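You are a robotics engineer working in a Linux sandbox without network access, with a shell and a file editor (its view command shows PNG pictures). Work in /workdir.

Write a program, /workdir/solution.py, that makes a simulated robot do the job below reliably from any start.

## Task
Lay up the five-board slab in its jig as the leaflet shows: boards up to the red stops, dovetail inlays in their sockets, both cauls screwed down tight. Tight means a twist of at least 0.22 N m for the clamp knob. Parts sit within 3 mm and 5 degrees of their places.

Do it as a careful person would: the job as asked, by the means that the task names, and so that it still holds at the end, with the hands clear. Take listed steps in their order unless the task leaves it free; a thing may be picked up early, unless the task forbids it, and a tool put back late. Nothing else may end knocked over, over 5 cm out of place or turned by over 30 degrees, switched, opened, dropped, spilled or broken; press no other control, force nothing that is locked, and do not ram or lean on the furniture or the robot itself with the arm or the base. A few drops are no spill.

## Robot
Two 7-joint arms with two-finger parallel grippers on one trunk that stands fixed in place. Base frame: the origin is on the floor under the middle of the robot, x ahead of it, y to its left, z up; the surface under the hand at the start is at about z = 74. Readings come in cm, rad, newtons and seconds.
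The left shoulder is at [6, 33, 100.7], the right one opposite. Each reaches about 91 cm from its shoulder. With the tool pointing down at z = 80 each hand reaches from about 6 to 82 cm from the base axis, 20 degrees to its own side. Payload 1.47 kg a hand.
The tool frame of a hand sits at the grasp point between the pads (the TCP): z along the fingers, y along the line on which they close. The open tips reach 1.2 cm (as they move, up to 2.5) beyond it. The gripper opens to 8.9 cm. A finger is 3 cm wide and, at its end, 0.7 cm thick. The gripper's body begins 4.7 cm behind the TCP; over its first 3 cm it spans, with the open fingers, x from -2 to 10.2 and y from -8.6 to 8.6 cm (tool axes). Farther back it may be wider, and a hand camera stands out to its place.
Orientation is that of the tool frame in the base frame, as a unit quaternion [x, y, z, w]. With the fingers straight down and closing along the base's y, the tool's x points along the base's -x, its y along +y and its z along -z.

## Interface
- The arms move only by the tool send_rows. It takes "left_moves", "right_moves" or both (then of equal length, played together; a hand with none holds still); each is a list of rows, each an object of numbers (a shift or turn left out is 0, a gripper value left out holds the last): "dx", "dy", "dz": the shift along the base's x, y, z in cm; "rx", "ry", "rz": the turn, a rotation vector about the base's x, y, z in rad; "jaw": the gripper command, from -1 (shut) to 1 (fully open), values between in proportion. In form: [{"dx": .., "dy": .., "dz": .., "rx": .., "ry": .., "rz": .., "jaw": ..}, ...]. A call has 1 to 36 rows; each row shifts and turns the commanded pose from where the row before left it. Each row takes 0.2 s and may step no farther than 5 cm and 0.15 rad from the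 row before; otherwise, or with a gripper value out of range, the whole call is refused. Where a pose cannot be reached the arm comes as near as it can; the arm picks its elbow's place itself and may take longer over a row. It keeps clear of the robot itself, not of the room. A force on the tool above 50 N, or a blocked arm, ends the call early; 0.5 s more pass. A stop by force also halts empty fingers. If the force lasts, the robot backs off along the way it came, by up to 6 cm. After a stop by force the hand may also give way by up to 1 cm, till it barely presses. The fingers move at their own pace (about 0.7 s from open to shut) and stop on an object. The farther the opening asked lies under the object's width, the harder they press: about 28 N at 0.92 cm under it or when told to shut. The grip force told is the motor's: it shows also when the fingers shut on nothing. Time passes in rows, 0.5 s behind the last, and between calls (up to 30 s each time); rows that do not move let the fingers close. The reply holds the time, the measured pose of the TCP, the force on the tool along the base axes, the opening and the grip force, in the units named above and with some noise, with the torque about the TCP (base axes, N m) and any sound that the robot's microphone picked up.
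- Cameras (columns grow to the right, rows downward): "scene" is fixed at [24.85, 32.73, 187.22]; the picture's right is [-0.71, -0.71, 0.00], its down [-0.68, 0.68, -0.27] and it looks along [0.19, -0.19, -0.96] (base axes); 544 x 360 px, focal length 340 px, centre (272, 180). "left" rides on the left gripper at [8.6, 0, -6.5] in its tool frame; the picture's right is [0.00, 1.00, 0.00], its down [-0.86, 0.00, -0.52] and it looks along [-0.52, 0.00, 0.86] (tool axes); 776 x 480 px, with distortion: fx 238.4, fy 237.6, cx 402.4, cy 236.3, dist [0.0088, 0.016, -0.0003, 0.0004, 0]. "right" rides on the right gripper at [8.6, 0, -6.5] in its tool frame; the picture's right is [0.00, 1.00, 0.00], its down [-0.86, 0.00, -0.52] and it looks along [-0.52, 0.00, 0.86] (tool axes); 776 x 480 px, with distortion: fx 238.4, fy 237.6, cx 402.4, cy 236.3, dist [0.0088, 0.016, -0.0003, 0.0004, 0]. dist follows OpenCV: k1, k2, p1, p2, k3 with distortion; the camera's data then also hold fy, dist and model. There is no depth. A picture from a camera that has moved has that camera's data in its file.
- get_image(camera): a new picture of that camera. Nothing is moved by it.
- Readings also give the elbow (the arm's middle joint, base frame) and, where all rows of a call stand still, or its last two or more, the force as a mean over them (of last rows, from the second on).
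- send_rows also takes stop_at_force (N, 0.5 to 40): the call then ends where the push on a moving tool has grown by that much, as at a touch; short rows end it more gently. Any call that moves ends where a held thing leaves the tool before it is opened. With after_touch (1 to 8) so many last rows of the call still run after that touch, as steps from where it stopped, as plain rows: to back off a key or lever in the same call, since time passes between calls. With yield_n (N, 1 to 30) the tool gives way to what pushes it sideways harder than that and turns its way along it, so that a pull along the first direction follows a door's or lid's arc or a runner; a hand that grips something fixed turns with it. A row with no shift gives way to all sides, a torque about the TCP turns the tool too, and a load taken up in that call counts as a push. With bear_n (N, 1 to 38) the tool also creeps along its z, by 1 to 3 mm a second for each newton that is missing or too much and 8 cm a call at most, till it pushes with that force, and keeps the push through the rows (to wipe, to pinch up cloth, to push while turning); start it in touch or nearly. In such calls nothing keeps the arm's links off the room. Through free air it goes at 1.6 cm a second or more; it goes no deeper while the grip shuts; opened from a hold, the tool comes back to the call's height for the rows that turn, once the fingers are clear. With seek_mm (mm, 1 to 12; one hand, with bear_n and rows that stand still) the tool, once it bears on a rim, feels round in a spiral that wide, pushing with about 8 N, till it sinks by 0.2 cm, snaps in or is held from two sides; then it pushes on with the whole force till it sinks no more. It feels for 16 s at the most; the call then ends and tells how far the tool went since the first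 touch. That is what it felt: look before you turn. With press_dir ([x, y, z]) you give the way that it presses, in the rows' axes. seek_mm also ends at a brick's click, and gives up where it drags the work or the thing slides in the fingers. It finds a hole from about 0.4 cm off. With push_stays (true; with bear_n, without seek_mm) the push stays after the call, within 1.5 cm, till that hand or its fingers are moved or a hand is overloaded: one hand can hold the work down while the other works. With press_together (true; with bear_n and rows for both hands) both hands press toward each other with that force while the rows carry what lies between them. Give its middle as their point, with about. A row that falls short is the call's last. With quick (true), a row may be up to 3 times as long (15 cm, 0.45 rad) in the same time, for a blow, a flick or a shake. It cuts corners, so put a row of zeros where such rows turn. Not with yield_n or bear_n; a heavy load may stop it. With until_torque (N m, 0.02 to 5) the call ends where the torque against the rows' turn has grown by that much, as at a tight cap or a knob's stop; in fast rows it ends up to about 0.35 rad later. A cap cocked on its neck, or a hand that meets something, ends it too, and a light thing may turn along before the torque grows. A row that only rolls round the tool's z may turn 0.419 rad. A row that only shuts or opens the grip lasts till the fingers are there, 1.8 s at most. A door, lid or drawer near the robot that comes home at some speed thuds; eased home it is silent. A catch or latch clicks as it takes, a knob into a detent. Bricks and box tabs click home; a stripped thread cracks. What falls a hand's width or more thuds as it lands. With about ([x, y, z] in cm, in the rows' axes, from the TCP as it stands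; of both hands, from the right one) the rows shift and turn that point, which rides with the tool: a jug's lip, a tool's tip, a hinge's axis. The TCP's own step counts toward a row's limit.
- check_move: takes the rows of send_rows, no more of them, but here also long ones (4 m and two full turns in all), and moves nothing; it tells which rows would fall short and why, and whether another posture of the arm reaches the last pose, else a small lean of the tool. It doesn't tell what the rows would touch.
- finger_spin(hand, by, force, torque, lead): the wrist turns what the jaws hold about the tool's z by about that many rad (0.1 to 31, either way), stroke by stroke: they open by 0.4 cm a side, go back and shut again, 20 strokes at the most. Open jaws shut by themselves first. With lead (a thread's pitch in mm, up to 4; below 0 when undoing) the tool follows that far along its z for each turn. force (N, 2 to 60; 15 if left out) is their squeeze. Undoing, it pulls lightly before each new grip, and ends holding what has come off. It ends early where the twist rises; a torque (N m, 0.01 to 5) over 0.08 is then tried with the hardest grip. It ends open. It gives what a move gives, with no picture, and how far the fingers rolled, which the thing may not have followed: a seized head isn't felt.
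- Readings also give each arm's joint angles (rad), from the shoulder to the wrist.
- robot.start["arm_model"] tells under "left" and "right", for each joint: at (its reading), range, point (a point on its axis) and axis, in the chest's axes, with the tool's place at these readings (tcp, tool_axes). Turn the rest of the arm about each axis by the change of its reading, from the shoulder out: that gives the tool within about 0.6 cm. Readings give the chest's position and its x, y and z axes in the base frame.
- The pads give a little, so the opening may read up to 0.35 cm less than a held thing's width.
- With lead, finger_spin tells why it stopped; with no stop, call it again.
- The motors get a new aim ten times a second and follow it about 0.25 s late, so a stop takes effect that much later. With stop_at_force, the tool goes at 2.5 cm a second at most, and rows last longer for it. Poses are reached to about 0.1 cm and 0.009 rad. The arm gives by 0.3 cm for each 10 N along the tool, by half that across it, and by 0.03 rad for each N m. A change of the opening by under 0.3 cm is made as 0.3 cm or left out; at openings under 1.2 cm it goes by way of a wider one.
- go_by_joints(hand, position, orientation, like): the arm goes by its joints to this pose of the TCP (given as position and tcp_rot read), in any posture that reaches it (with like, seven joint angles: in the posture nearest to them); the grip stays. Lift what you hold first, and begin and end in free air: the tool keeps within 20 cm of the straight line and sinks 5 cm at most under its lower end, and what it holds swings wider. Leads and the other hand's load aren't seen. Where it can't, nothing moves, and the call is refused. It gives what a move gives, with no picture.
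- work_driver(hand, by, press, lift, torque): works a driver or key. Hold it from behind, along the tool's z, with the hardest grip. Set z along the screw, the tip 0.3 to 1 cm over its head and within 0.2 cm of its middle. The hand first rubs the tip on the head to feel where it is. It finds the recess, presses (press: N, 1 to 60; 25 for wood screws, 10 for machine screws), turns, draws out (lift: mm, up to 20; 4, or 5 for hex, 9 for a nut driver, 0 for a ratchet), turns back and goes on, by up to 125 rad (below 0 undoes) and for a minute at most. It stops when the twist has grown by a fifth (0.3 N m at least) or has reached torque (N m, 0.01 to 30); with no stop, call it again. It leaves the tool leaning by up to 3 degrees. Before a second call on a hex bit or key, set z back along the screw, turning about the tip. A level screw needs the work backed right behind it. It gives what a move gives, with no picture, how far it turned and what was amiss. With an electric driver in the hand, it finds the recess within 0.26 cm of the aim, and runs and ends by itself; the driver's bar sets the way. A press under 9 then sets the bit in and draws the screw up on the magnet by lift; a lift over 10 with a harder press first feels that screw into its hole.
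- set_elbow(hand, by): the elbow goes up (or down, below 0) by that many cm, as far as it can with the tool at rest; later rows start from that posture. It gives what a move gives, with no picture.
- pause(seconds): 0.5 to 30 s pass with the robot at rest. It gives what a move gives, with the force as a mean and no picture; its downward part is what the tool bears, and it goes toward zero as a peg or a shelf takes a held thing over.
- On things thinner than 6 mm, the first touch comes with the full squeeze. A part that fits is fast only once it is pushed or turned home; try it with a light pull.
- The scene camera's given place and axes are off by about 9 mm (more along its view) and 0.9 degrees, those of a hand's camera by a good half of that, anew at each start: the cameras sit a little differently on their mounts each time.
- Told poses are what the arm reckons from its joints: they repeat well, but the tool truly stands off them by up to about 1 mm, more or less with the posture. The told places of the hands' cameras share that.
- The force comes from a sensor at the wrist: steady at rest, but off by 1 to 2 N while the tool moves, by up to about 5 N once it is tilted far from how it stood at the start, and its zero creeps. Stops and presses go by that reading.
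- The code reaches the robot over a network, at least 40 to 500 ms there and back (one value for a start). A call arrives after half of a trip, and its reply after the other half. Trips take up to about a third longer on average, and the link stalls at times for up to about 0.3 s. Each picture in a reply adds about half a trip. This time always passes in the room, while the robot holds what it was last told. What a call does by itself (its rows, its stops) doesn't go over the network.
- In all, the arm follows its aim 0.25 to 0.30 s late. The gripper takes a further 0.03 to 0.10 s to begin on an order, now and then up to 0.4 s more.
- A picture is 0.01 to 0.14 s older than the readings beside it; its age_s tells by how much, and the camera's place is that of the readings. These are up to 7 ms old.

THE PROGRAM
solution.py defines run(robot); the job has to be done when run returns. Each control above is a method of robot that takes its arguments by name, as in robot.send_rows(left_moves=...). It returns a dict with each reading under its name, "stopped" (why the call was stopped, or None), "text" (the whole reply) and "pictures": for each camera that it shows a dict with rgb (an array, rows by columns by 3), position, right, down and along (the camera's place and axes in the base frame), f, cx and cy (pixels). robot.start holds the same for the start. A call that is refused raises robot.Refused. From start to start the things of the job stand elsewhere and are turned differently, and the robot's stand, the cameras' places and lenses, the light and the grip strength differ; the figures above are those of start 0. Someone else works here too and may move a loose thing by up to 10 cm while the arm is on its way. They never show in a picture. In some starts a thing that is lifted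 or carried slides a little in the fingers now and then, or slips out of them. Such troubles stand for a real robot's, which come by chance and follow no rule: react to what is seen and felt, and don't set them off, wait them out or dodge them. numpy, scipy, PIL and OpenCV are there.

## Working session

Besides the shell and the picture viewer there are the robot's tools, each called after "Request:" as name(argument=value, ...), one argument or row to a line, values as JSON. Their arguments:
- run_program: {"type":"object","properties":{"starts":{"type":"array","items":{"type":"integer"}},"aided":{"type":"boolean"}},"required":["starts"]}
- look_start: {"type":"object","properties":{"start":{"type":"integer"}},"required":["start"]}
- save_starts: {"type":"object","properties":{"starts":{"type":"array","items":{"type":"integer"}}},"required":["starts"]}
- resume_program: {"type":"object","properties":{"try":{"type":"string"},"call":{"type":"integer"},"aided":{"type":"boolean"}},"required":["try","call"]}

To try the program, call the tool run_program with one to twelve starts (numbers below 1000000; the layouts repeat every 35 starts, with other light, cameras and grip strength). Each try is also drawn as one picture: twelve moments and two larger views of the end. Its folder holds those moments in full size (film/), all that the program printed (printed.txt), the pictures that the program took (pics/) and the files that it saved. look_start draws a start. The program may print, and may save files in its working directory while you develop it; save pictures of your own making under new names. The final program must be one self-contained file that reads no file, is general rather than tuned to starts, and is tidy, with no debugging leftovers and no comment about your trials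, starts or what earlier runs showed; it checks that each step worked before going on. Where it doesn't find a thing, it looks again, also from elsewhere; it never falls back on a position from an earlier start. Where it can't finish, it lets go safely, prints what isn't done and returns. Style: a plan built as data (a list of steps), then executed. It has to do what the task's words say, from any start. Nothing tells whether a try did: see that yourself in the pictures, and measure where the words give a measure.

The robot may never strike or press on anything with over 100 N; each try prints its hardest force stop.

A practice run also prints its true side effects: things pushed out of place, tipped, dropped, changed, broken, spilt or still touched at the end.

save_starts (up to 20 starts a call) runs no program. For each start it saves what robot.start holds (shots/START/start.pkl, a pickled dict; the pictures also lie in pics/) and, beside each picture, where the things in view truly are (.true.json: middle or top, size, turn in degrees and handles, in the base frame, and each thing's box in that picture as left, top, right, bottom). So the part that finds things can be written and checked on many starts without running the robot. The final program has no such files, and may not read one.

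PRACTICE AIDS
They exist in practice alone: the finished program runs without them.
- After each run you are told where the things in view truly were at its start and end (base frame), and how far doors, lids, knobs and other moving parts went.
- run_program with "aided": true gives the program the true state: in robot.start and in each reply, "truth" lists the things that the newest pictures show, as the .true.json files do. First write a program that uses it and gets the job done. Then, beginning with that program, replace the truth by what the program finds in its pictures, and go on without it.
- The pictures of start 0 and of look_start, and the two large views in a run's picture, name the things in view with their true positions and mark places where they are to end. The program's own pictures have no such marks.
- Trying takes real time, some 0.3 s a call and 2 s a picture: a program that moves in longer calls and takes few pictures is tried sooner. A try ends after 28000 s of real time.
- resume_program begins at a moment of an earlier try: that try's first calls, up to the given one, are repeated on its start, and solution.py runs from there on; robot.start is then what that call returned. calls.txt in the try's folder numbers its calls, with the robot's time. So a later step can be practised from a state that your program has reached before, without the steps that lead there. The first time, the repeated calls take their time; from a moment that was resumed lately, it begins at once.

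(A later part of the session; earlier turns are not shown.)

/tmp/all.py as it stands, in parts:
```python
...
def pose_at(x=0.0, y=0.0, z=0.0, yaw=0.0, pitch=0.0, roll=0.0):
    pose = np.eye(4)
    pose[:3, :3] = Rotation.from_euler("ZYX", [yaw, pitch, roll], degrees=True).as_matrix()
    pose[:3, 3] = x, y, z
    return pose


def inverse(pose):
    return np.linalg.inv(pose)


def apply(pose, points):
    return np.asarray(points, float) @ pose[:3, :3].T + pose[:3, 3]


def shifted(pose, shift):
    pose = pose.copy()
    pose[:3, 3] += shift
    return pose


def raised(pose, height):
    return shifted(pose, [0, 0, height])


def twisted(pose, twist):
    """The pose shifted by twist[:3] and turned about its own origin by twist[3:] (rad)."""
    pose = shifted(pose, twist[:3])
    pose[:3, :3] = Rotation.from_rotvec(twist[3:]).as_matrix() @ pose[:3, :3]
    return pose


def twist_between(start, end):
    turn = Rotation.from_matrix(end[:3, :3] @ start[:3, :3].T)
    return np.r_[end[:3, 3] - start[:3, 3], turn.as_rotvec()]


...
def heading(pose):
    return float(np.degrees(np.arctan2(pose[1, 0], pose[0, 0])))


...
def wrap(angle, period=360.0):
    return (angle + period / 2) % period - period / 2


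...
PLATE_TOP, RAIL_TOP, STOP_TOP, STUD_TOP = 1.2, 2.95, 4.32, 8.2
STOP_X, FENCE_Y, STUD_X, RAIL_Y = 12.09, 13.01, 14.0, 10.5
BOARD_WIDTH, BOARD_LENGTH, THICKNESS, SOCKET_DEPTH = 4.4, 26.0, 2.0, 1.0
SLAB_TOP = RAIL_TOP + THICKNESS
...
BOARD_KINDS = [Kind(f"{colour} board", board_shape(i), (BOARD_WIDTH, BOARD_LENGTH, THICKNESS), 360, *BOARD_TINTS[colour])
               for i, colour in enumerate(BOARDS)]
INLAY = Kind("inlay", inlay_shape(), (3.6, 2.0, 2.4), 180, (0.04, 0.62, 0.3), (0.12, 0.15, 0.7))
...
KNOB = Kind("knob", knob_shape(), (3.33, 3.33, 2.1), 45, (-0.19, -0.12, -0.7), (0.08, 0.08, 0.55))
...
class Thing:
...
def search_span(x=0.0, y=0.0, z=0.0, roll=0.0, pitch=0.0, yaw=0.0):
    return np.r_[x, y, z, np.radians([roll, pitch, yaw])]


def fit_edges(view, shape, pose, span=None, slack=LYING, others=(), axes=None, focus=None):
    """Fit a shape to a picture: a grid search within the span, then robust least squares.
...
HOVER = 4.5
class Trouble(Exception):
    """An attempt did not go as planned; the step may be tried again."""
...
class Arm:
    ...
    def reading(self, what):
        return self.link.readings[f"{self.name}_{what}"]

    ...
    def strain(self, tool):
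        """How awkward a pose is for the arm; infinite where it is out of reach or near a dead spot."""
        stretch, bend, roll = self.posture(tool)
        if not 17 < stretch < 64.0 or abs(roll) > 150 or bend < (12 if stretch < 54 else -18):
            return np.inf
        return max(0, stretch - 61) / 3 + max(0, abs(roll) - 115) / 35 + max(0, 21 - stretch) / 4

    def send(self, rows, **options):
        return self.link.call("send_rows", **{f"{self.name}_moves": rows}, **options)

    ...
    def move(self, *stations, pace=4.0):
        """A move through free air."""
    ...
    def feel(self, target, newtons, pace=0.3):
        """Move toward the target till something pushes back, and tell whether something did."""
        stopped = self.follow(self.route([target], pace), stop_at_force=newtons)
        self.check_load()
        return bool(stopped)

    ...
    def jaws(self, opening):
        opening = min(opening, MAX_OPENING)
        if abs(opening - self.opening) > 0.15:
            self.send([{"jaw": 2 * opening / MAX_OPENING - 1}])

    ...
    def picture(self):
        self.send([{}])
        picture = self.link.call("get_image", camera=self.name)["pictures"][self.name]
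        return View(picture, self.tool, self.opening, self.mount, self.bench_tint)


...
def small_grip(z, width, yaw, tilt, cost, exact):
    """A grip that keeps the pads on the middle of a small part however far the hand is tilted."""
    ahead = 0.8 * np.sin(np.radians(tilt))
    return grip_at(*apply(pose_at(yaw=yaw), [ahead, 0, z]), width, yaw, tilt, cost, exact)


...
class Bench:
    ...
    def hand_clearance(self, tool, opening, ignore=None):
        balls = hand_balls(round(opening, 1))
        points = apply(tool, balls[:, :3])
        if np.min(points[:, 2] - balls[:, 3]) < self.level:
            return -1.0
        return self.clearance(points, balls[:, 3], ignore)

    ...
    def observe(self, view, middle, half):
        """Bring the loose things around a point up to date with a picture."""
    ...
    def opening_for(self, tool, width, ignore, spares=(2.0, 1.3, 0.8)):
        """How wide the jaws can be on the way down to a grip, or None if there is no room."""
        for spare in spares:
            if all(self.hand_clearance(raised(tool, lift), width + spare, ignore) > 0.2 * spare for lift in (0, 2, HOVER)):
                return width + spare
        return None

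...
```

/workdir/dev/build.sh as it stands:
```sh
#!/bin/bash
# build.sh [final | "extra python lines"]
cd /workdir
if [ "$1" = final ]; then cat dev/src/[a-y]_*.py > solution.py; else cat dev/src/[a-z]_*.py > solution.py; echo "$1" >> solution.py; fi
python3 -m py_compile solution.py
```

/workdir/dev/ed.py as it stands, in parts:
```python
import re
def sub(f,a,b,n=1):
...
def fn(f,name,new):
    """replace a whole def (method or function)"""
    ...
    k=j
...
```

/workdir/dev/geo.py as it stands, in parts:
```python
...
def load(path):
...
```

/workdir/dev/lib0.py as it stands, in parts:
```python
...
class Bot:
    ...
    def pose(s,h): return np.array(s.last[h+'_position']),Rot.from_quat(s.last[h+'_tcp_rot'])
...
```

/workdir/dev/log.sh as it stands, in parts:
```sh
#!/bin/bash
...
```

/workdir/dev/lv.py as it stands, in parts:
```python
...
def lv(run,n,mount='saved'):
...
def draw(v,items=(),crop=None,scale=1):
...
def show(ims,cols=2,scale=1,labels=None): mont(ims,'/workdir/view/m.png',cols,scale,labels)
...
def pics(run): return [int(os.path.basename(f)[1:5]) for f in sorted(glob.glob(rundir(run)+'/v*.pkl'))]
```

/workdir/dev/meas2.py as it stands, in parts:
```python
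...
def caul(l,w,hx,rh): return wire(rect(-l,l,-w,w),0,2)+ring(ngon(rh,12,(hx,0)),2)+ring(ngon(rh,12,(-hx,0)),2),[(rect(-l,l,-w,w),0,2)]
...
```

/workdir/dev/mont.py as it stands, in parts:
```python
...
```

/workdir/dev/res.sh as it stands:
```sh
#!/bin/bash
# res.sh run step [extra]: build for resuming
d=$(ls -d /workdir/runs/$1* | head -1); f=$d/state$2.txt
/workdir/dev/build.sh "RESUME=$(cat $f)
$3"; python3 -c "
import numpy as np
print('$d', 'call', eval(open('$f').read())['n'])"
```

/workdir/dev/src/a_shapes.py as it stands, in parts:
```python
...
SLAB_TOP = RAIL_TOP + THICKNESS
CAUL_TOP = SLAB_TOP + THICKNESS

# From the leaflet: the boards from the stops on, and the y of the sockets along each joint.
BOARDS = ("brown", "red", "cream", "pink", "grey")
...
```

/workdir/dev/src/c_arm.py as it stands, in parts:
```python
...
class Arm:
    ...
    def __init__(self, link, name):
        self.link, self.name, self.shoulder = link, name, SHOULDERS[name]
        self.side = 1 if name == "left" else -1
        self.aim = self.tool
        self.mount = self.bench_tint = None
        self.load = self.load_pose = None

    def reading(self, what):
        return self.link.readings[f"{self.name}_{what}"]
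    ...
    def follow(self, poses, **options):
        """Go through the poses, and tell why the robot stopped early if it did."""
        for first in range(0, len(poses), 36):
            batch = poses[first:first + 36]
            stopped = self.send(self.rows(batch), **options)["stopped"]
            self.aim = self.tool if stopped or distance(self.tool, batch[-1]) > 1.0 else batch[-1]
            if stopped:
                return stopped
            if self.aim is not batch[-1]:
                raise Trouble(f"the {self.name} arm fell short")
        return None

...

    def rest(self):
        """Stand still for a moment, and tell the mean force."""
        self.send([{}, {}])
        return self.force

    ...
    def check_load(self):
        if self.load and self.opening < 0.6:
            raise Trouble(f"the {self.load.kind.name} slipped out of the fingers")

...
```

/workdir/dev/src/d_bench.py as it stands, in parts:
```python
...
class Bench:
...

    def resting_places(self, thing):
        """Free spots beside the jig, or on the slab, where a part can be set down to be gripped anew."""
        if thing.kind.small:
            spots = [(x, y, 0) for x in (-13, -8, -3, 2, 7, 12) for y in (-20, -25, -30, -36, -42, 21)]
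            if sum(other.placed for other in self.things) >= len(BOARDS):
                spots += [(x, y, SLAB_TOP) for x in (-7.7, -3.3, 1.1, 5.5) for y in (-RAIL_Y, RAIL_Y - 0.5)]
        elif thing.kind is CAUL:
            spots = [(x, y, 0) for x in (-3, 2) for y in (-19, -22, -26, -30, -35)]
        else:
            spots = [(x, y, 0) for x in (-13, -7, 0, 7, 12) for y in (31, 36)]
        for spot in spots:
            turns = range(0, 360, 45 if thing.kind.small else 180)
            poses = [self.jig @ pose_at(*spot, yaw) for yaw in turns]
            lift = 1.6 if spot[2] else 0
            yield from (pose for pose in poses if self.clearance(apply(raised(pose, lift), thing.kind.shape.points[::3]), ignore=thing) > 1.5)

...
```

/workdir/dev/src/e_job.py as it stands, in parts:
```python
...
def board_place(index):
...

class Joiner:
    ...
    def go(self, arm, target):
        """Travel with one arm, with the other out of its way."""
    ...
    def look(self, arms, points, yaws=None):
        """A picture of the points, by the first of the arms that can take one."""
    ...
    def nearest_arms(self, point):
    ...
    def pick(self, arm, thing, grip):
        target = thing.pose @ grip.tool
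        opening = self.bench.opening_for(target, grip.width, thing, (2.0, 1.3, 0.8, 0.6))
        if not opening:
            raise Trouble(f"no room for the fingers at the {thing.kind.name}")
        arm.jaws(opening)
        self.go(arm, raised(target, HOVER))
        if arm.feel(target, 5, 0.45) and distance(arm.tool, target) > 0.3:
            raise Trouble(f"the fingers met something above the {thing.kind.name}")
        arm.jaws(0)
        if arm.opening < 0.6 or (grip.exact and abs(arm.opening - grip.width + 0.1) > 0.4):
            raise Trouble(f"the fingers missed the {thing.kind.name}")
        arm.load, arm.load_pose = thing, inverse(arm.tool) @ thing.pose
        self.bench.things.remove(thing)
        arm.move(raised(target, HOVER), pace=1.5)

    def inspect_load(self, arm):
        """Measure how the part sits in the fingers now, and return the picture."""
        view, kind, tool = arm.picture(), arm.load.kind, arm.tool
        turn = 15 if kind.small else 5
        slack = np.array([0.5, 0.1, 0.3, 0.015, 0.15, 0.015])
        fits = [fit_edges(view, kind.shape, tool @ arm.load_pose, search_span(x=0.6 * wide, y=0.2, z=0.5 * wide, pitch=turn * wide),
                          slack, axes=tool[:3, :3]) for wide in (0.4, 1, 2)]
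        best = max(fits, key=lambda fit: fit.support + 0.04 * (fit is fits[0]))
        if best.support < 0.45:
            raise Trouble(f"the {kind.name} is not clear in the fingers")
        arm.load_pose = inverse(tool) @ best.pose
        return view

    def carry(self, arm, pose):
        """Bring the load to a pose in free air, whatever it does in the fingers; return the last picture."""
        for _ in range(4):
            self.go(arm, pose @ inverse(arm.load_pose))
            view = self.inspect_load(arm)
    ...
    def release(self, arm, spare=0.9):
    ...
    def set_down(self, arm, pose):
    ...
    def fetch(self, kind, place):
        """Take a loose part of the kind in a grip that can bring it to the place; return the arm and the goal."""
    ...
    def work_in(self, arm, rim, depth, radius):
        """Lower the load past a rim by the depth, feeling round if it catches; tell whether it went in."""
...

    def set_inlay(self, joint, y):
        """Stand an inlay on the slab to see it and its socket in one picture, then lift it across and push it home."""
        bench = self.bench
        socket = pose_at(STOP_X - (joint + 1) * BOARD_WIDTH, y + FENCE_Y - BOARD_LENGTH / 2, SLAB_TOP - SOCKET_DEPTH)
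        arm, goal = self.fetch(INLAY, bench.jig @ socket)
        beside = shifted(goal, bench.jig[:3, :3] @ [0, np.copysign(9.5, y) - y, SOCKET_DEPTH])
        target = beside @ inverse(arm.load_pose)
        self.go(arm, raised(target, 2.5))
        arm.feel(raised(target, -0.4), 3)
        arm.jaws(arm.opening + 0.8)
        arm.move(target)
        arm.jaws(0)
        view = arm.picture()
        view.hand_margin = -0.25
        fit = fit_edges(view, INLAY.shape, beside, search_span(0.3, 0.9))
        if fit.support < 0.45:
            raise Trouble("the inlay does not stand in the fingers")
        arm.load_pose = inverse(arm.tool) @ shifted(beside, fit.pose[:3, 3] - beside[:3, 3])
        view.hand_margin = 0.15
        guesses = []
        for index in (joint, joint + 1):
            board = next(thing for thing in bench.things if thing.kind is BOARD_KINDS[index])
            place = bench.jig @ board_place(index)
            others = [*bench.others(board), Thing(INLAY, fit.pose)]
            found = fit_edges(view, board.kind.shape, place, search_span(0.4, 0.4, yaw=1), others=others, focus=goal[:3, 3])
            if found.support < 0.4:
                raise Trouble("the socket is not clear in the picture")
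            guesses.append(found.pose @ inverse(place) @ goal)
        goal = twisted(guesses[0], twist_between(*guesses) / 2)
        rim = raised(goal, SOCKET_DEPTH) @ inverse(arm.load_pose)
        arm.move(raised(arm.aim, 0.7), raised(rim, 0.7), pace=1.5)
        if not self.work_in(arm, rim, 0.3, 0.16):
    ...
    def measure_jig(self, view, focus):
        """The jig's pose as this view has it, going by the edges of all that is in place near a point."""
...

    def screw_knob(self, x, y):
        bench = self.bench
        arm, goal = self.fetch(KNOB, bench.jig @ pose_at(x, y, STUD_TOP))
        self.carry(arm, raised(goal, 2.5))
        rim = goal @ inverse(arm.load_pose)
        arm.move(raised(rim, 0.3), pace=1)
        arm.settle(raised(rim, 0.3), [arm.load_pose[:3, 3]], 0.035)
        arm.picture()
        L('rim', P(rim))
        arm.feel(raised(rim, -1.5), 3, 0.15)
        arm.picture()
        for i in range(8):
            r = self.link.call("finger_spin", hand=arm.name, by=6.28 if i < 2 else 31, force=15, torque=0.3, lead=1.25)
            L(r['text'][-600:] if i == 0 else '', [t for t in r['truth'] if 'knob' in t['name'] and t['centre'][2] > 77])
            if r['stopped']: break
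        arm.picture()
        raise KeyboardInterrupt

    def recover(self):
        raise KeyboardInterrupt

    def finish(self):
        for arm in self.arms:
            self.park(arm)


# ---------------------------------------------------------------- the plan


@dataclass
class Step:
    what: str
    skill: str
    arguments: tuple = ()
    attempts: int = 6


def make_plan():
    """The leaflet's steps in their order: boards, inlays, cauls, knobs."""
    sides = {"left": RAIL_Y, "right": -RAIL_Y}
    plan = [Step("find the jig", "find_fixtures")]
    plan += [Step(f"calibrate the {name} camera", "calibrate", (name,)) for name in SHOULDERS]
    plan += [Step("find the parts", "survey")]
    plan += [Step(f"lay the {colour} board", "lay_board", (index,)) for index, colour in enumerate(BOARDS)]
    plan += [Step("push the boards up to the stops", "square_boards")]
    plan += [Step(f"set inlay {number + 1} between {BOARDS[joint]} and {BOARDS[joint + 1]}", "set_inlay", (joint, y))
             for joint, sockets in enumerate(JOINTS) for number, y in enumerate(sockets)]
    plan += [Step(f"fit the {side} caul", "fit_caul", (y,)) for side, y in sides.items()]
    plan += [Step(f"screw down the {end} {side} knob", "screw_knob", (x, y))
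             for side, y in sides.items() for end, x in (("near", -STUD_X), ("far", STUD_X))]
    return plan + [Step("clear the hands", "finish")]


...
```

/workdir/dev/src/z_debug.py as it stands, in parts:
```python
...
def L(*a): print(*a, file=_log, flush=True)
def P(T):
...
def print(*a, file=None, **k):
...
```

Request:
resume_program(
  try="009_start0",
  call=200,
  aided=true,
)

```text
start 0: the program ran to its end; ended at 706 s after 69 calls; force stops 0; side effects: none; picture: runs/012_start0/film.png
truly, at the start (base frame, cm): grey slab board middle [45.8, 38.3, 75.0], turned -95.0 degrees; dovetail inlay middle [36.9, -47.8, 75.2], turned -168.0 degrees; dovetail inlay middle [31.8, -22.6, 75.2], turned -141.0 degrees; pink slab board middle [60.9, 38.3, 75.0], turned -93.0 degrees; dovetail inlay middle [72.0, -15.4, 75.2], turned -31.0 degrees; dovetail inlay middle [65.5, -34.0, 75.2], turned 158.0 degrees; cream slab board middle [30.0, 38.7, 75.0], turned -97.0 degrees; dovetail inlay middle [54.8, -24.9, 75.2], turned 22.0 degrees; red slab board middle [53.2, 41.5, 75.0], turned 91.0 degrees; dovetail inlay middle [57.3, -30.7, 75.2], turned 9.0 degrees; dovetail inlay middle [46.6, -24.0, 75.2], turned 69.0 degrees; brown slab board middle [38.0, 39.3, 75.0], turned -92.0 degrees; clamping caul middle [48.0, -7.8, 75.0], turned -96.0 degrees; clamping caul middle [45.5, -15.7, 75.0], turned -90.0 degrees; clamp knob middle [33.7, -28.9, 75.0], turned -156.0 degrees; clamp knob middle [49.5, -39.2, 75.0], turned 98.0 degrees
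truly, at the end (base frame, cm): grey slab board middle [37.8, 10.0, 78.0], turned -90.0 degrees; dovetail inlay middle [36.9, -47.8, 75.2], turned -168.0 degrees; dovetail inlay middle [31.8, -22.6, 75.2], turned -141.0 degrees; pink slab board middle [42.2, 10.0, 78.0], turned -90.0 degrees; dovetail inlay middle [72.0, -15.4, 75.2], turned -31.0 degrees; dovetail inlay middle [65.5, -34.0, 75.2], turned 158.0 degrees; cream slab board middle [46.6, 10.0, 78.0], turned -90.0 degrees; dovetail inlay middle [54.8, -24.9, 75.2], turned 22.0 degrees; red slab board middle [51.0, 10.0, 78.0], turned -90.0 degrees; dovetail inlay middle [57.3, -30.7, 75.2], turned 9.0 degrees; dovetail inlay middle [46.6, -24.0, 75.2], turned 69.0 degrees; brown slab board middle [55.4, 10.0, 78.0], turned -90.0 degrees; clamping caul middle [45.4, -0.5, 80.0], turned -90.0 degrees; clamping caul middle [45.4, 20.5, 80.4], turned -90.0 degrees; clamp knob middle [31.5, 20.5, 81.9], turned -26.0 degrees; clamp knob middle [49.5, -39.2, 75.0], turned 98.0 degrees
```

```bash
cd /workdir; dev/log.sh 012 s | head -20; dev/log.sh 012 19 19 | tail -32; grep -A1 finger runs/012*/log.txt | cut -c100-600
```

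```text
== STEP 17 fit the left caul after call 200 cpu 0
 > pick left caul (45.52 -15.69 74.02|0.2 0.0 -0.0) grip (5.70 0.00 2.74|0.0 0.0 0.0) exact True load (-5.68 0.04 2.74|0.1 0.2 0.2)
 > inspect_load (-5.63 -0.06 2.64|0.0 0.2 0.2)
 > release caul in jig (0.07 10.46 5.04|-0.0 -0.0 -0.1)
== STEP 18 fit the right caul after call 218 cpu 1
 > pick left caul (48.05 -7.80 74.03|-6.0 0.0 0.0) grip (5.70 0.00 2.74|0.0 0.0 0.0) exact True load (-5.75 0.03 2.75|0.1 0.1 0.3)
 > inspect_load (-5.76 -0.06 2.76|-0.1 0.3 0.3)
 > release caul in jig (0.09 -10.51 5.01|0.0 -0.1 -0.2)
== STEP 19 screw down the near left knob after call 239 cpu 1
 > pick left knob (33.76 -28.86 74.02|1.8 -0.0 0.0) grip (0.00 0.00 2.97|-90.0 0.0 0.0) exact True load (0.01 -0.04 2.94|-90.0 -0.0 -0.2)
 > inspect_load (0.07 0.04 2.77|-90.1 0.0 -0.4)
rim (31.43 20.63 84.97|-45.2 0.4 -0.0)
    TRUE load off (tool axes) [ 0.11 -0.12  0.83] tilt 0 yaw -146.0 clamp knob
ce: 0.2
left_joint angles: [1.337, -0.703, -0.929, 2.791, -0.696, 0.956, -2.936]
left_elbow: [6.29, 50.1, 125.1]
right_position: [39.96, -58.06, 102.02]
right_tcp_rot: [0.705, 0.709, -0.001, -0.001]
right_force: [0.4, 0.5, -0.2]
right_mean force: [0.4, 0.53, -0.16]
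ce: 0.2
left_joint angles: [1.337, -0.703, -0.929, 2.791, -0.696, 0.956, -2.936]
left_elbow: [6.29, 50.1, 125.1]
right_position: [39.96, -58.06, 102.02]
right_tcp_rot: [0.705, 0.709, -0.001, -0.001]
right_force: [0.4, 0.5, -0.2]
right_mean force: [0.4, 0.53, -0.16]
right_wrist_torque: [-0.05, 0.06, 0.01]
right_gripper_width: 8.88
right_gripper_force: 0.1
right_joint angles: [-0.628, -0.187, -0.005, 2.087, -0.003, 1.243, -2.21]
right_elbow: [5.69, -32.89, 130.48]
chest position: [-0.01, 0.0, 100.72]
chest axes: [[1.0, 0.0, 0.0], [0.0, 1.0, 0.0], [0.0, 0.0, 1.0]]
fingers rolled: 6.283
strokes: 3 [{'name': 'clamp knob', 'centre': [31.5, 20.5, 82.7], 'size': [3.6, 3.6, 2.1], 'yaw': -146.0, 'tilt': 0, 'foot_top_z': [81.7, 83.8]}]
  #264 finger l 0 by=6.28 force=15 torque=0.3 lead=1.25 (31.53 20.45 85.08|135.0 -0.4 -0.4) F [-0.25, -0.42, -0.29] Tz 0.01 w 5.32 {'fingers rolled': 6.283, 'strokes': 3}
    TRUE load off (tool axes) [-0.02 -0.05  0.76] tilt 0 yaw -147.0 clamp knob
 [{'name': 'clamp knob', 'centre': [31.5, 20.5, 82.6], 'size': [3.6, 3.6, 2.1], 'yaw': -147.0, 'tilt': 0, 'foot_top_z': [81.6, 83.7]}]
  #265 finger l 0 by=31 force=15 torque=0.3 lead=1.25 (31.61 20.45 84.87|133.5 -0.2 0.3) F [-0.43, -0.55, -0.45] Tz 0.01 w 5.24 {'fingers rolled': 15.708, 'strokes': 6}
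    TRUE load off (tool axes) [ 0.04 -0.07  0.85] tilt 0 yaw 27.0 clamp knob
 [{'name': 'clamp knob', 'centre': [31.5, 20.5, 82.3], 'size': [3.6, 3.6, 2.1], 'yaw': 27.0, 'tilt': 0, 'foot_top_z': [81.2, 83.3]}]
  #266 finger l 0 by=31 force=15 torque=0.3 lead=1.25 (31.46 20.54 84.63|132.6 0.1 -0.6) F [-0.41, -0.18, -0.43] Tz 0.0 w 5.17 {'fingers rolled': 15.708, 'strokes': 6}
    TRUE load off (tool axes) [-0.11 -0.07  0.91] tilt 0 yaw -160.0 clamp knob
 [{'name': 'clamp knob', 'centre': [31.5, 20.5, 82.0], 'size': [3.6, 3.6, 2.1], 'yaw': -160.0, 'tilt': 0, 'foot_top_z': [80.9, 83.0]}]
  #267 finger l 0 by=31 force=15 torque=0.3 lead=1.25 (31.46 20.50 84.58|-157.6 0.3 0.8) F [-0.35, -0.47, -0.27] Tz 0.01 w 5.0 {'stopped': 'the twist at the wrist rose to
    TRUE load off (tool axes) [-0.08 -0.02  0.96] tilt 0 yaw -26.0 clamp knob
 [{'name': 'clamp knob', 'centre': [31.5, 20.5, 81.9], 'size': [3.6, 3.6, 2.1], 'yaw': -26.0, 'tilt': 0, 'foot_top_z': [80.8, 83.0]}]
  #268 l 1 (31.47 20.50 84.58|-157.6 0.3 0.8) F [-0.22, -0.36, -0.31] Tz 0.01 w 5.0 
    TRUE load off (tool axes) [-0.07 -0.02  0.96] tilt 0 yaw -26.0 clamp knob
  #269 PIC left
real 274 s, cpu 2, pics 9
F [-0.46, -0.8, -0.44] Tz 0.0 w 4.91 q 1.3 -0.7 -0.9 2.8 -0.7 1.0 -2.9 {'fingers rolled': 6.283, 'strokes': 3}



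46.0, 'tilt': 0, 'foot_top_z': [81.7, 83.8]}]
F [-0.25, -0.42, -0.29] Tz 0.01 w 5.32 q 1.2 -0.6 -0.8 2.8 -0.5 0.9 -3.1 {'fingers rolled': 6.283, 'strokes': 3}


-0.43, -0.55, -0.45] Tz 0.01 w 5.24 q 1.2 -0.6 -0.8 2.8 -0.6 0.9 -3.1 {'fingers rolled': 15.708, 'strokes': 6}


-0.41, -0.18, -0.43] Tz 0.0 w 5.17 q 1.2 -0.6 -0.8 2.8 -0.6 0.9 -3.1 {'fingers rolled': 15.708, 'strokes': 6}


-0.35, -0.47, -0.27] Tz 0.01 w 5.0 q 0.9 -0.5 -0.5 2.9 -0.3 0.8 -2.1 {'stopped': 'the twist at the wrist rose to the torque asked for', 'fingers rolled': 3.019, 'strokes': 6}
```

```bash
cd /workdir; dev/log.sh 012 c 208 218; dev/log.sh 012 c 247 263 | head -28; cat > /tmp/a.py <<'E'
exec(open('/workdir/dev/lv.py').read())
ims=[]
for n in pics(12)[-4:]:
    v=lv(12,n);ims.append(draw(v,[],(250,100,550,400),1.3))
    print(n,[t for t in v.truth if 'caul' in t['name']])
show(ims,4,1)
E
OMP_NUM_THREADS=1 python3 /tmp/a.py | cut -c1-300 | tail -1
```

```text
  #208 l 5 (51.22 -15.69 81.27|0.5 0.0 -0.2) F [-0.3, 0.1, -1.4] Tz 0.01 w 3.0 
 > pick left caul (45.52 -15.69 74.02|0.2 0.0 -0.0) grip (5.70 0.00 2.74|0.0 0.0 0.0) exact True load (-5.68 0.04 2.74|0.1 0.2 0.2)
  #209 l 23 (51.07 20.72 86.67|0.5 0.1 0.1) F [-0.4, 0.0, -1.5] Tz 0.0 w 3.0 
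  #210 l 1 (51.08 20.68 86.68|0.5 0.1 0.1) F [-0.41, -0.22, -1.38] Tz -0.01 w 3.0 
  #211 PIC left
    fit inspect_load seen 0.30 sup 0.92 [0.05 0.11 0.09] [ 0.  -0.   0.1]
    fit inspect_load seen 0.29 sup 0.83 [0.04 0.09 0.17] [0.  0.4 0.2]
    fit inspect_load seen 0.29 sup 0.83 [0.04 0.1  0.16] [0.  0.3 0.2]
 > inspect_load (-5.63 -0.06 2.64|0.0 0.2 0.2)
  #212 l 4 (51.11 20.55 85.25|-0.1 0.3 -0.3) F [-0.5, -0.3, -1.4] Tz 0.0 w 3.0 
  #213 l 1 (51.02 20.47 85.21|-0.1 0.3 -0.3) F [-0.3, -0.1, -1.4] Tz 0.0 w 3.0 
  #214 l 1 (51.06 20.49 85.07|-0.1 0.2 -0.3) F [-0.4, -0.1, -1.3] Tz 0.0 w 3.0 
  #215 l 7 (51.09 20.46 84.18|-0.1 0.2 -0.3) F [-0.4, 0.1, -1.6] Tz 0.01 w 3.0 
  #216 l 13 stop_at=8 (51.14 20.44 81.66|-0.1 0.2 -0.3) F [-0.3, 0.1, 1.5] Tz 0.0 w 3.0 {'stopped': "stopped in row 13 (left hand): touch"}
  #217 l 1 (51.07 20.51 81.68|-0.1 0.2 -0.3) F [-0.42, -0.14, -0.26] Tz 0.02 w 3.92 
  #218 l 5 (51.12 20.48 86.17|-0.1 0.2 -0.3) F [-0.1, -0.5, -0.1] Tz 0.01 w 3.92 
 > release caul in jig (0.07 10.46 5.04|-0.0 -0.0 -0.1)
== STEP 18 fit the right caul after call 218 cpu 1
  #247 l 1 (33.72 -28.86 76.96|-88.2 0.2 0.0) F [-0.33, -0.35, -0.23] Tz 0.01 w 3.32 
  #248 l 5 (33.70 -28.88 81.51|-88.2 0.0 0.0) F [-0.7, 0.0, -0.7] Tz 0.0 w 3.32 
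 > pick left knob (33.76 -28.86 74.02|1.8 -0.0 0.0) grip (0.00 0.00 2.97|-90.0 0.0 0.0) exact True load (0.01 -0.04 2.94|-90.0 -0.0 -0.2)
  #249 l 28 (31.31 20.54 87.60|-45.2 0.4 0.1) F [-0.3, -0.6, -0.5] Tz 0.0 w 3.32 
  #250 l 1 (31.33 20.52 87.61|-45.2 0.4 0.1) F [-0.4, -0.31, -0.46] Tz 0.01 w 3.32 
  #251 PIC left
    fit inspect_load seen 0.71 sup 0.65 [-0.02 -0.1   0.18] [-0.1 -0.2  0.1]
    fit inspect_load seen 0.71 sup 0.61 [ 0.15 -0.27  0.34] [-1.3 -1.4  0.1]
    fit inspect_load seen 0.72 sup 0.46 [-0.59  0.47 -0.32] [ 4.7  4.6 -0.1]
 > inspect_load (0.07 0.04 2.77|-90.1 0.0 -0.4)
  #252 l 5 (31.37 20.63 85.27|-45.2 0.4 -0.0) F [-0.5, -0.4, -0.1] Tz 0.0 w 3.32 
  #253 l 1 (31.36 20.63 85.27|-45.2 0.4 0.1) F [-0.7, -0.2, -0.5] Tz 0.01 w 3.32 
  #254 l 1 (31.37 20.63 85.38|-45.2 0.4 0.1) F [-0.5, 0.0, -0.5] Tz 0.0 w 3.32 
  #255 l 1 (31.46 20.58 85.59|-45.2 0.4 0.1) F [-0.5, -0.1, -0.3] Tz 0.0 w 3.32 
  #256 l 1 (31.52 20.64 85.25|-45.2 0.4 0.1) F [-0.3, -0.3, -0.6] Tz 0.0 w 3.32 
  #257 l 1 (31.45 20.62 85.42|-45.2 0.4 0.1) F [-0.7, -0.3, -0.6] Tz 0.0 w 3.32 
  #258 l 1 (31.44 20.62 85.41|-45.2 0.4 0.1) F [-0.47, -0.44, -0.44] Tz -0.01 w 3.32 
  #259 PIC left
rim (31.43 20.63 84.97|-45.2 0.4 -0.0)
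  #260 l 15 stop_at=3 (31.44 20.58 85.16|-45.2 0.4 -0.0) F [-0.1, -1.2, -0.9] Tz 0.01 w 3.32 {'stopped': "stopped in row 5 (left hand): touch"}
  #261 l 1 (31.45 20.58 85.17|-45.2 0.4 -0.0) F [-0.37, -0.77, -0.62] Tz 0.01 w 3.32 
  #262 PIC left
  #263 finger l 0 by=6.28 force=15 torque=0.3 lead=1.25 (31.68 20.41 85.25|134.8 -0.3 -0.2) F [-0.46, -0.8, -0.44] Tz 0.0 w 4.91 {'fingers rolled': 6.283, 'strokes': 3}
    TRUE load off (tool axes) [ 0.11 -0.12  0.83] tilt 0 yaw -146.0 clamp knob
ce: 0.2
left_joint angles: [1.337, -0.703, -0.929, 2.791, -0.696, 0.956, -2.936]
left_elbow: [6.29, 50.1, 125.1]
right_position: [39.96, -58.06, 102.02]
269 [{'name': 'clamping caul', 'centre': [45.4, -0.5, 80.0], 'size': [3.0, 31.2, 2.0], 'yaw': -90.0, 'tilt': 0, 'foot_top_z': [79.0, 81.0]}, {'name': 'clamping caul', 'centre': [45.4, 20.5, 80.4], 'size': [3.0, 31.2, 2.0], 'yaw': -90.0, 'tilt': 3, 'foot_top_z': [78.7, 82.1]}]
```

View /workdir/view/m.png

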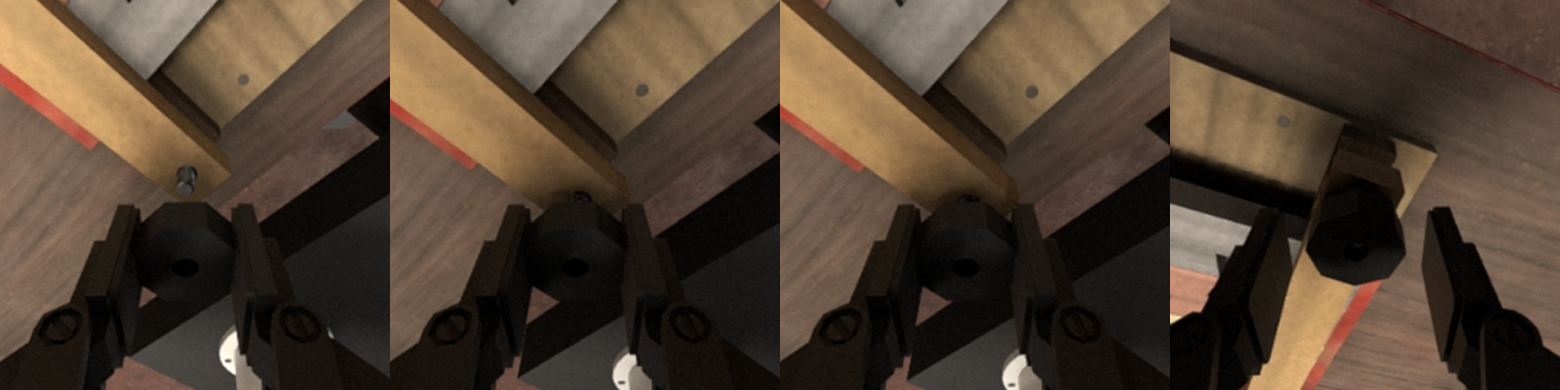

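```bash
cd /workdir; dev/log.sh 009 c 20 23 | head -4; dev/log.sh 009 c 36 39 | head -4; cat > /tmp/e.py <<'E'
exec(open('/workdir/dev/ed.py').read())
sub('a','''CAUL_TOP = SLAB_TOP + THICKNESS
''','''CAUL_TOP = SLAB_TOP + THICKNESS
THREAD_TOP, THREAD_PITCH, KNOB_WIDTH = 7.8, 0.125, 3.33
''')
sub('c','''    def rest(self):''','''    def turn(self, angle, centre, rate, **options):
        """Turn the tool about the upright through a point, by at most the rate (rad) a row; tell why it stopped early."""
        if self.aim[2, 2] > -0.999:
            rate, options = min(rate, 0.14), {**options, "about": (centre - self.aim[:3, 3]).tolist()}
        else:
            centre = self.aim[:3, 3]
        count = int(np.ceil(abs(np.radians(angle)) / rate))
        stopped = self.send([{"rz": float(np.radians(angle)) / count}] * count, **options)["stopped"]
        self.aim = self.tool if stopped else pose_at(*centre, angle) @ shifted(self.aim, -centre)
        return stopped

    def twist(self, centre):
        """The torque (N m) with which something resists a clockwise turn about the upright through a point."""
        return self.reading("wrist_torque")[2] + np.cross(self.tool[:3, 3] - centre, self.force)[2] / 100

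    def rest(self):''')
sub('d','''    def resting_places(self, thing):''','''    def stroke_for(self, arms, knob):
        """The (arm, grip, angle) for long clockwise strokes at a knob on its stud, with the hand as upright as may be."""
        for (tilt, angle), arm, yaw in product(((0, 270), (0, 225), (0, 180), (0, 135), (16, 135), (16, 90), (24, 90), (24, 45)),
                                               arms, range(0, 360, 45)):
            grip = small_grip(0.5, KNOB_WIDTH, yaw, tilt, 0, True)
            tools = [knob.pose @ pose_at(yaw=-turn) @ grip.tool for turn in range(0, angle + 1, 15)]
            if (all(np.isfinite(arm.strain(raised(tool, lift))) for tool in tools for lift in (0, HOVER))
                    and all(self.hand_clearance(tool, KNOB_WIDTH + 1.2, knob) > 0.15 for tool in tools)):
                return arm, grip, angle
        raise Trouble("the knob cannot be reached for turning")

    def resting_places(self, thing):''')
fn('e','inspect_load','''
    def inspect_load(self, arm):
        """Measure how the part sits in the fingers now, and return the picture."""
        view, kind, tool = arm.picture(), arm.load.kind, arm.tool
        if kind.small:
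            spans, slack = [search_span(y=0.1, z=0.9)], [0.005, 0.005, 0.3, 0.001, 0.001, 0.001]
        else:
            spans = [search_span(x=0.6 * wide, y=0.2, z=0.5 * wide, pitch=5 * wide) for wide in (0.4, 1, 2)]
            slack = [0.5, 0.1, 0.3, 0.015, 0.15, 0.015]
        fits = [fit_edges(view, kind.shape, tool @ arm.load_pose, span, np.array(slack), axes=tool[:3, :3]) for span in spans]
        best = max(fits, key=lambda fit: fit.support + 0.04 * (fit is fits[0]))
        if best.support < 0.3:
            raise Trouble(f"the {kind.name} is not clear in the fingers")
        slide = twist_between(arm.load_pose, inverse(tool) @ best.pose)
        arm.load_pose = twisted(arm.load_pose, slide * ([0, 0, 1, 0, 0, 0] if kind.small else [1, 0, 1, 0, 1, 0]))
        return view
''')
sub('e','''        arm.load, arm.load_pose = thing, inverse(arm.tool) @ thing.pose
''','''        offset = twist_between(inverse(grip.tool), inverse(arm.tool) @ thing.pose)
        arm.load, arm.load_pose = thing, twisted(inverse(grip.tool), offset * [1, 0, 1, 0, 1, 0])
''')
fn('e','set_inlay','''
    def set_inlay(self, joint, y):
        bench = self.bench
        socket = pose_at(STOP_X - (joint + 1) * BOARD_WIDTH, y + FENCE_Y - BOARD_LENGTH / 2, SLAB_TOP - SOCKET_DEPTH)
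        arm, goal = self.fetch(INLAY, bench.jig @ socket)
        view = self.carry(arm, shifted(goal, [0, 0, SOCKET_DEPTH + 2.6] - 4 * (goal @ inverse(arm.load_pose))[:3, 0] * [1, 1, 0]))
        guesses = []
        for index in (joint, joint + 1):
            board = next(thing for thing in bench.things if thing.kind is BOARD_KINDS[index])
            place = bench.jig @ board_place(index)
            others = [*bench.others(board), Thing(INLAY, arm.tool @ arm.load_pose)]
            found = fit_edges(view, board.kind.shape, place, search_span(0.4, 0.4, yaw=1), others=others, focus=goal[:3, 3])
            if found.support < 0.4:
                raise Trouble("the socket is not clear in the picture")
            guesses.append(found.pose @ inverse(place) @ goal)
        goal = twisted(guesses[0], twist_between(*guesses) / 2)
        rim = raised(goal, SOCKET_DEPTH) @ inverse(arm.load_pose)
        arm.move(raised(rim, 2.6), pace=1.5)
        if not self.work_in(arm, rim, 0.35, 0.16):
            raise Trouble("the inlay does not find its socket")
        arm.feel(raised(arm.aim, -1.4), 10, 0.15)
        inlay = self.release(arm)
        inlay.placed = True
''')
fn('e','screw_knob','''
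    def start_knob(self, x, y):
        """Set a knob on its stud and run it down till it stands just over the caul."""
        bench = self.bench
        arm, goal = self.fetch(KNOB, bench.jig @ pose_at(x, y, STUD_TOP))
        view = self.carry(arm, raised(goal, 2.5))
        goal = self.measure_jig(view, goal[:3, 3]) @ inverse(bench.jig) @ goal
        rim = goal @ inverse(arm.load_pose)
        if not self.work_in(arm, rim, 0.4, 0.16):
            raise Trouble("the knob does not find its stud")
        knob = self.release(arm, 1.2)
        knob.pose, knob.placed = pose_at(*knob.pose[:2, 3], bench.level + THREAD_TOP, heading(knob.pose)), True
        self.turn_knob(knob, 6 * 360, 0.4, 0.15)

    def turn_knob(self, knob, most, rate, torque):
        """Turn a knob clockwise, stroke by stroke, till it resists with the torque; tell how far it went and its twist."""
        arm, grip, stroke = self.bench.stroke_for(self.nearest_arms(knob.pose[:3, 3]), knob)
        stroke = min(stroke, 45 * int(36 * np.degrees(rate) / 45))
        self.go(arm, raised(knob.pose @ grip.tool, HOVER))
        arm.jaws(KNOB_WIDTH + 1.2)
        turned, stopped = 0, None
        while turned < most and not stopped:
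            start, centre = knob.pose @ grip.tool, knob.pose[:3, 3]
            arm.move(start, pace=1.5)
            idle = arm.twist(centre)
            arm.jaws(0)
            if abs(arm.opening - KNOB_WIDTH) > 0.35:
                raise Trouble("the knob is not on its stud")
            angle = min(stroke, most - turned)
            stopped = arm.turn(-angle, centre, rate, until_torque=torque)
            twist = arm.twist(centre) - idle
            if stopped:
                angle = (heading(start) - heading(arm.tool) + 10) % 360 - 10
            L('   stroke', angle, 'twist %.3f' % twist, [(t['centre'], t['yaw'], t['tilt']) for t in self.link.readings.get('truth', []) if ('knob' in t['name'] or 'caul' in t['name']) and t['centre'][2] > 77 and abs(t['centre'][1] - centre[1]) < 2])
            arm.jaws(KNOB_WIDTH + 1.2)
            turned += angle
            knob.pose = knob.pose @ pose_at(z=-THREAD_PITCH * angle / 360, yaw=-wrap(angle, 45))
            if turned < most and not stopped:
                arm.turn(angle, centre, 0.4)
        arm.move(raised(arm.aim, HOVER), pace=2)
        return turned, twist

    def tighten(self, y):
        knobs = [thing for thing in self.bench.things if thing.kind is KNOB and thing.placed
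                 and abs(apply(inverse(self.bench.jig), thing.pose[:3, 3])[1] - y) < 1]
        for _ in range(8):
            results = [self.turn_knob(knob, 135, 0.1, 0.33) for knob in knobs]
            if all(turned < 20 and twist > 0.27 for turned, twist in results):
                return
''')
sub('e','''    plan += [Step(f"screw down the {end} {side} knob", "screw_knob", (x, y))
             for side, y in sides.items() for end, x in (("near", -STUD_X), ("far", STUD_X))]
''','''    for side, y in sides.items():
        plan += [Step(f"run down the {end} {side} knob", "start_knob", (x, y)) for end, x in (("far", STUD_X), ("near", -STUD_X))]
        plan += [Step(f"tighten the {side} knobs", "tighten", (y,))]
''')
fn('e','recover','''
    def recover(self):
        for arm in self.arms:
            if arm.load and arm.opening > 0.6 and not arm.dropped:
                places = [place for place in self.bench.resting_places(arm.load) if np.isfinite(arm.strain(place @ inverse(arm.load_pose)))
                          and self.bench.opening_for(place @ inverse(arm.load_pose), arm.opening, None)]
                arm.move(raised(arm.aim, HOVER))
                self.set_down(arm, min(places, key=lambda place: np.linalg.norm(twist_between(arm.tool @ arm.load_pose, place) * [1, 1, 1, 5, 5, 5])))
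            elif arm not in self.parked:
                thing, arm.load, arm.dropped = arm.load, None, False
                spot = arm.tool @ arm.load_pose if thing else None
                arm.jaws(arm.opening + 1.5)
                arm.move(raised(arm.aim, max(0, self.bench.level + 16 - arm.aim[2, 3])))
                if thing:
                    L('LOST', thing.kind.name, P(spot))
                    spot = pose_at(*spot[:2, 3], self.bench.level, heading(spot))
                    for yaw in (-60, 60):
                        view = self.look([arm], apply(spot, thing.kind.shape.corners * (3 if thing.kind.small else 1.1)), [yaw, yaw + 30, yaw - 30, yaw * 2])
                        self.bench.observe(view, spot[:3, 3], 16)
                    L('TRUE', [(t['centre'], t['yaw'], t['tilt']) for t in self.link.readings.get('truth', []) if t['name'][-4:] == thing.kind.name[-4:] and np.linalg.norm(t['centre'][:2] - spot[:2, 3]) < 12])
''')
sub('c','''        self.load = self.load_pose = None
''','''        self.load = self.load_pose = None
        self.dropped = False
''')
sub('c','''            if stopped:
                return stopped
''','''            if stopped:
                self.dropped |= "left the tool" in stopped
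                return stopped
''')
sub('c','if self.load and self.opening < 0.6:','if self.load and (self.dropped or self.opening < 0.6):')
E
python3 /tmp/e.py; dev/res.sh 009 10 "RESUME['step']=17; UNTIL=22"
```

```text
  #20 l 4 (37.64 13.82 79.68|-89.8 -0.2 -0.0) F [-0.1, -0.3, 0.3] Tz 0.01 w 3.0 
  #21 l 29 stop_at=3 (37.67 13.81 77.76|-89.8 -0.2 -0.0) F [-0.2, -0.3, 0.3] Tz 0.01 w 3.0 {'stopped': "stopped in row 16 (left hand): touch", 'stopped in row 16 (left ha
  #22 l 1 (37.68 13.80 77.76|-89.8 -0.1 0.1) F [-0.8, 0.2, 2.9] Tz 0.03 w 2.95 
  #23 l 5 (37.67 13.86 86.69|-89.7 0.0 0.0) F [-0.1, -0.4, 0.4] Tz 0.01 w 3.0 
  #36 r 4 (38.55 7.01 79.71|90.2 0.0 0.0) F [0.1, 0.1, -0.1] Tz 0.0 w 3.04 
  #37 r 29 stop_at=3 (38.62 6.99 77.64|90.2 0.0 0.0) F [0.4, 0.3, 0.1] Tz -0.01 w 3.04 {'stopped': "stopped in row 17 (right hand): touch", 'stopped in row 17 (right hand
  #38 r 1 (38.62 6.99 77.64|90.2 0.0 0.0) F [0.1, -0.3, 2.2] Tz 0.01 w 3.04 
  #39 r 5 (38.53 6.97 86.71|90.2 0.0 0.0) F [0.2, 0.3, -0.5] Tz -0.01 w 3.04 
/workdir/runs/009_start0 call 200
```

Request:
resume_program(
  try="009_start0",
  call=200,
  aided=true,
)

```text
start 0: the program ran to its end; ended at 860 s after 265 calls; force stops 0; side effects: none; picture: runs/013_start0/film.png
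truly, at the start (base frame, cm): grey slab board middle [45.8, 38.3, 75.0], turned -95.0 degrees; dovetail inlay middle [36.9, -47.8, 75.2], turned -168.0 degrees; dovetail inlay middle [31.8, -22.6, 75.2], turned -141.0 degrees; pink slab board middle [60.9, 38.3, 75.0], turned -93.0 degrees; dovetail inlay middle [72.0, -15.4, 75.2], turned -31.0 degrees; dovetail inlay middle [65.5, -34.0, 75.2], turned 158.0 degrees; cream slab board middle [30.0, 38.7, 75.0], turned -97.0 degrees; dovetail inlay middle [54.8, -24.9, 75.2], turned 22.0 degrees; red slab board middle [53.2, 41.5, 75.0], turned 91.0 degrees; dovetail inlay middle [57.3, -30.7, 75.2], turned 9.0 degrees; dovetail inlay middle [46.6, -24.0, 75.2], turned 69.0 degrees; brown slab board middle [38.0, 39.3, 75.0], turned -92.0 degrees; clamping caul middle [48.0, -7.8, 75.0], turned -96.0 degrees; clamping caul middle [45.5, -15.7, 75.0], turned -90.0 degrees; clamp knob middle [33.7, -28.9, 75.0], turned -156.0 degrees; clamp knob middle [49.5, -39.2, 75.0], turned 98.0 degrees
truly, at the end (base frame, cm): grey slab board middle [37.8, 10.0, 78.0], turned -90.0 degrees; dovetail inlay middle [36.9, -47.8, 75.2], turned -168.0 degrees; dovetail inlay middle [31.8, -22.6, 75.2], turned -141.0 degrees; pink slab board middle [42.2, 10.0, 78.0], turned -90.0 degrees; dovetail inlay middle [72.0, -15.4, 75.2], turned -31.0 degrees; dovetail inlay middle [65.5, -34.0, 75.2], turned 158.0 degrees; cream slab board middle [46.6, 10.0, 78.0], turned -90.0 degrees; dovetail inlay middle [54.8, -24.9, 75.2], turned 22.0 degrees; red slab board middle [51.0, 10.0, 78.0], turned -90.0 degrees; dovetail inlay middle [57.3, -30.7, 75.2], turned 9.0 degrees; dovetail inlay middle [46.6, -24.0, 75.2], turned 69.0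 degrees; brown slab board middle [55.4, 10.0, 78.0], turned -90.0 degrees; clamping caul middle [45.4, -0.5, 80.0], turned -90.0 degrees; clamping caul middle [45.5, 20.6, 80.0], turned -90.0 degrees; clamp knob middle [59.5, 20.5, 82.0], turned -158.0 degrees; clamp knob middle [49.5, -39.2, 75.0], turned 98.0 degrees
```

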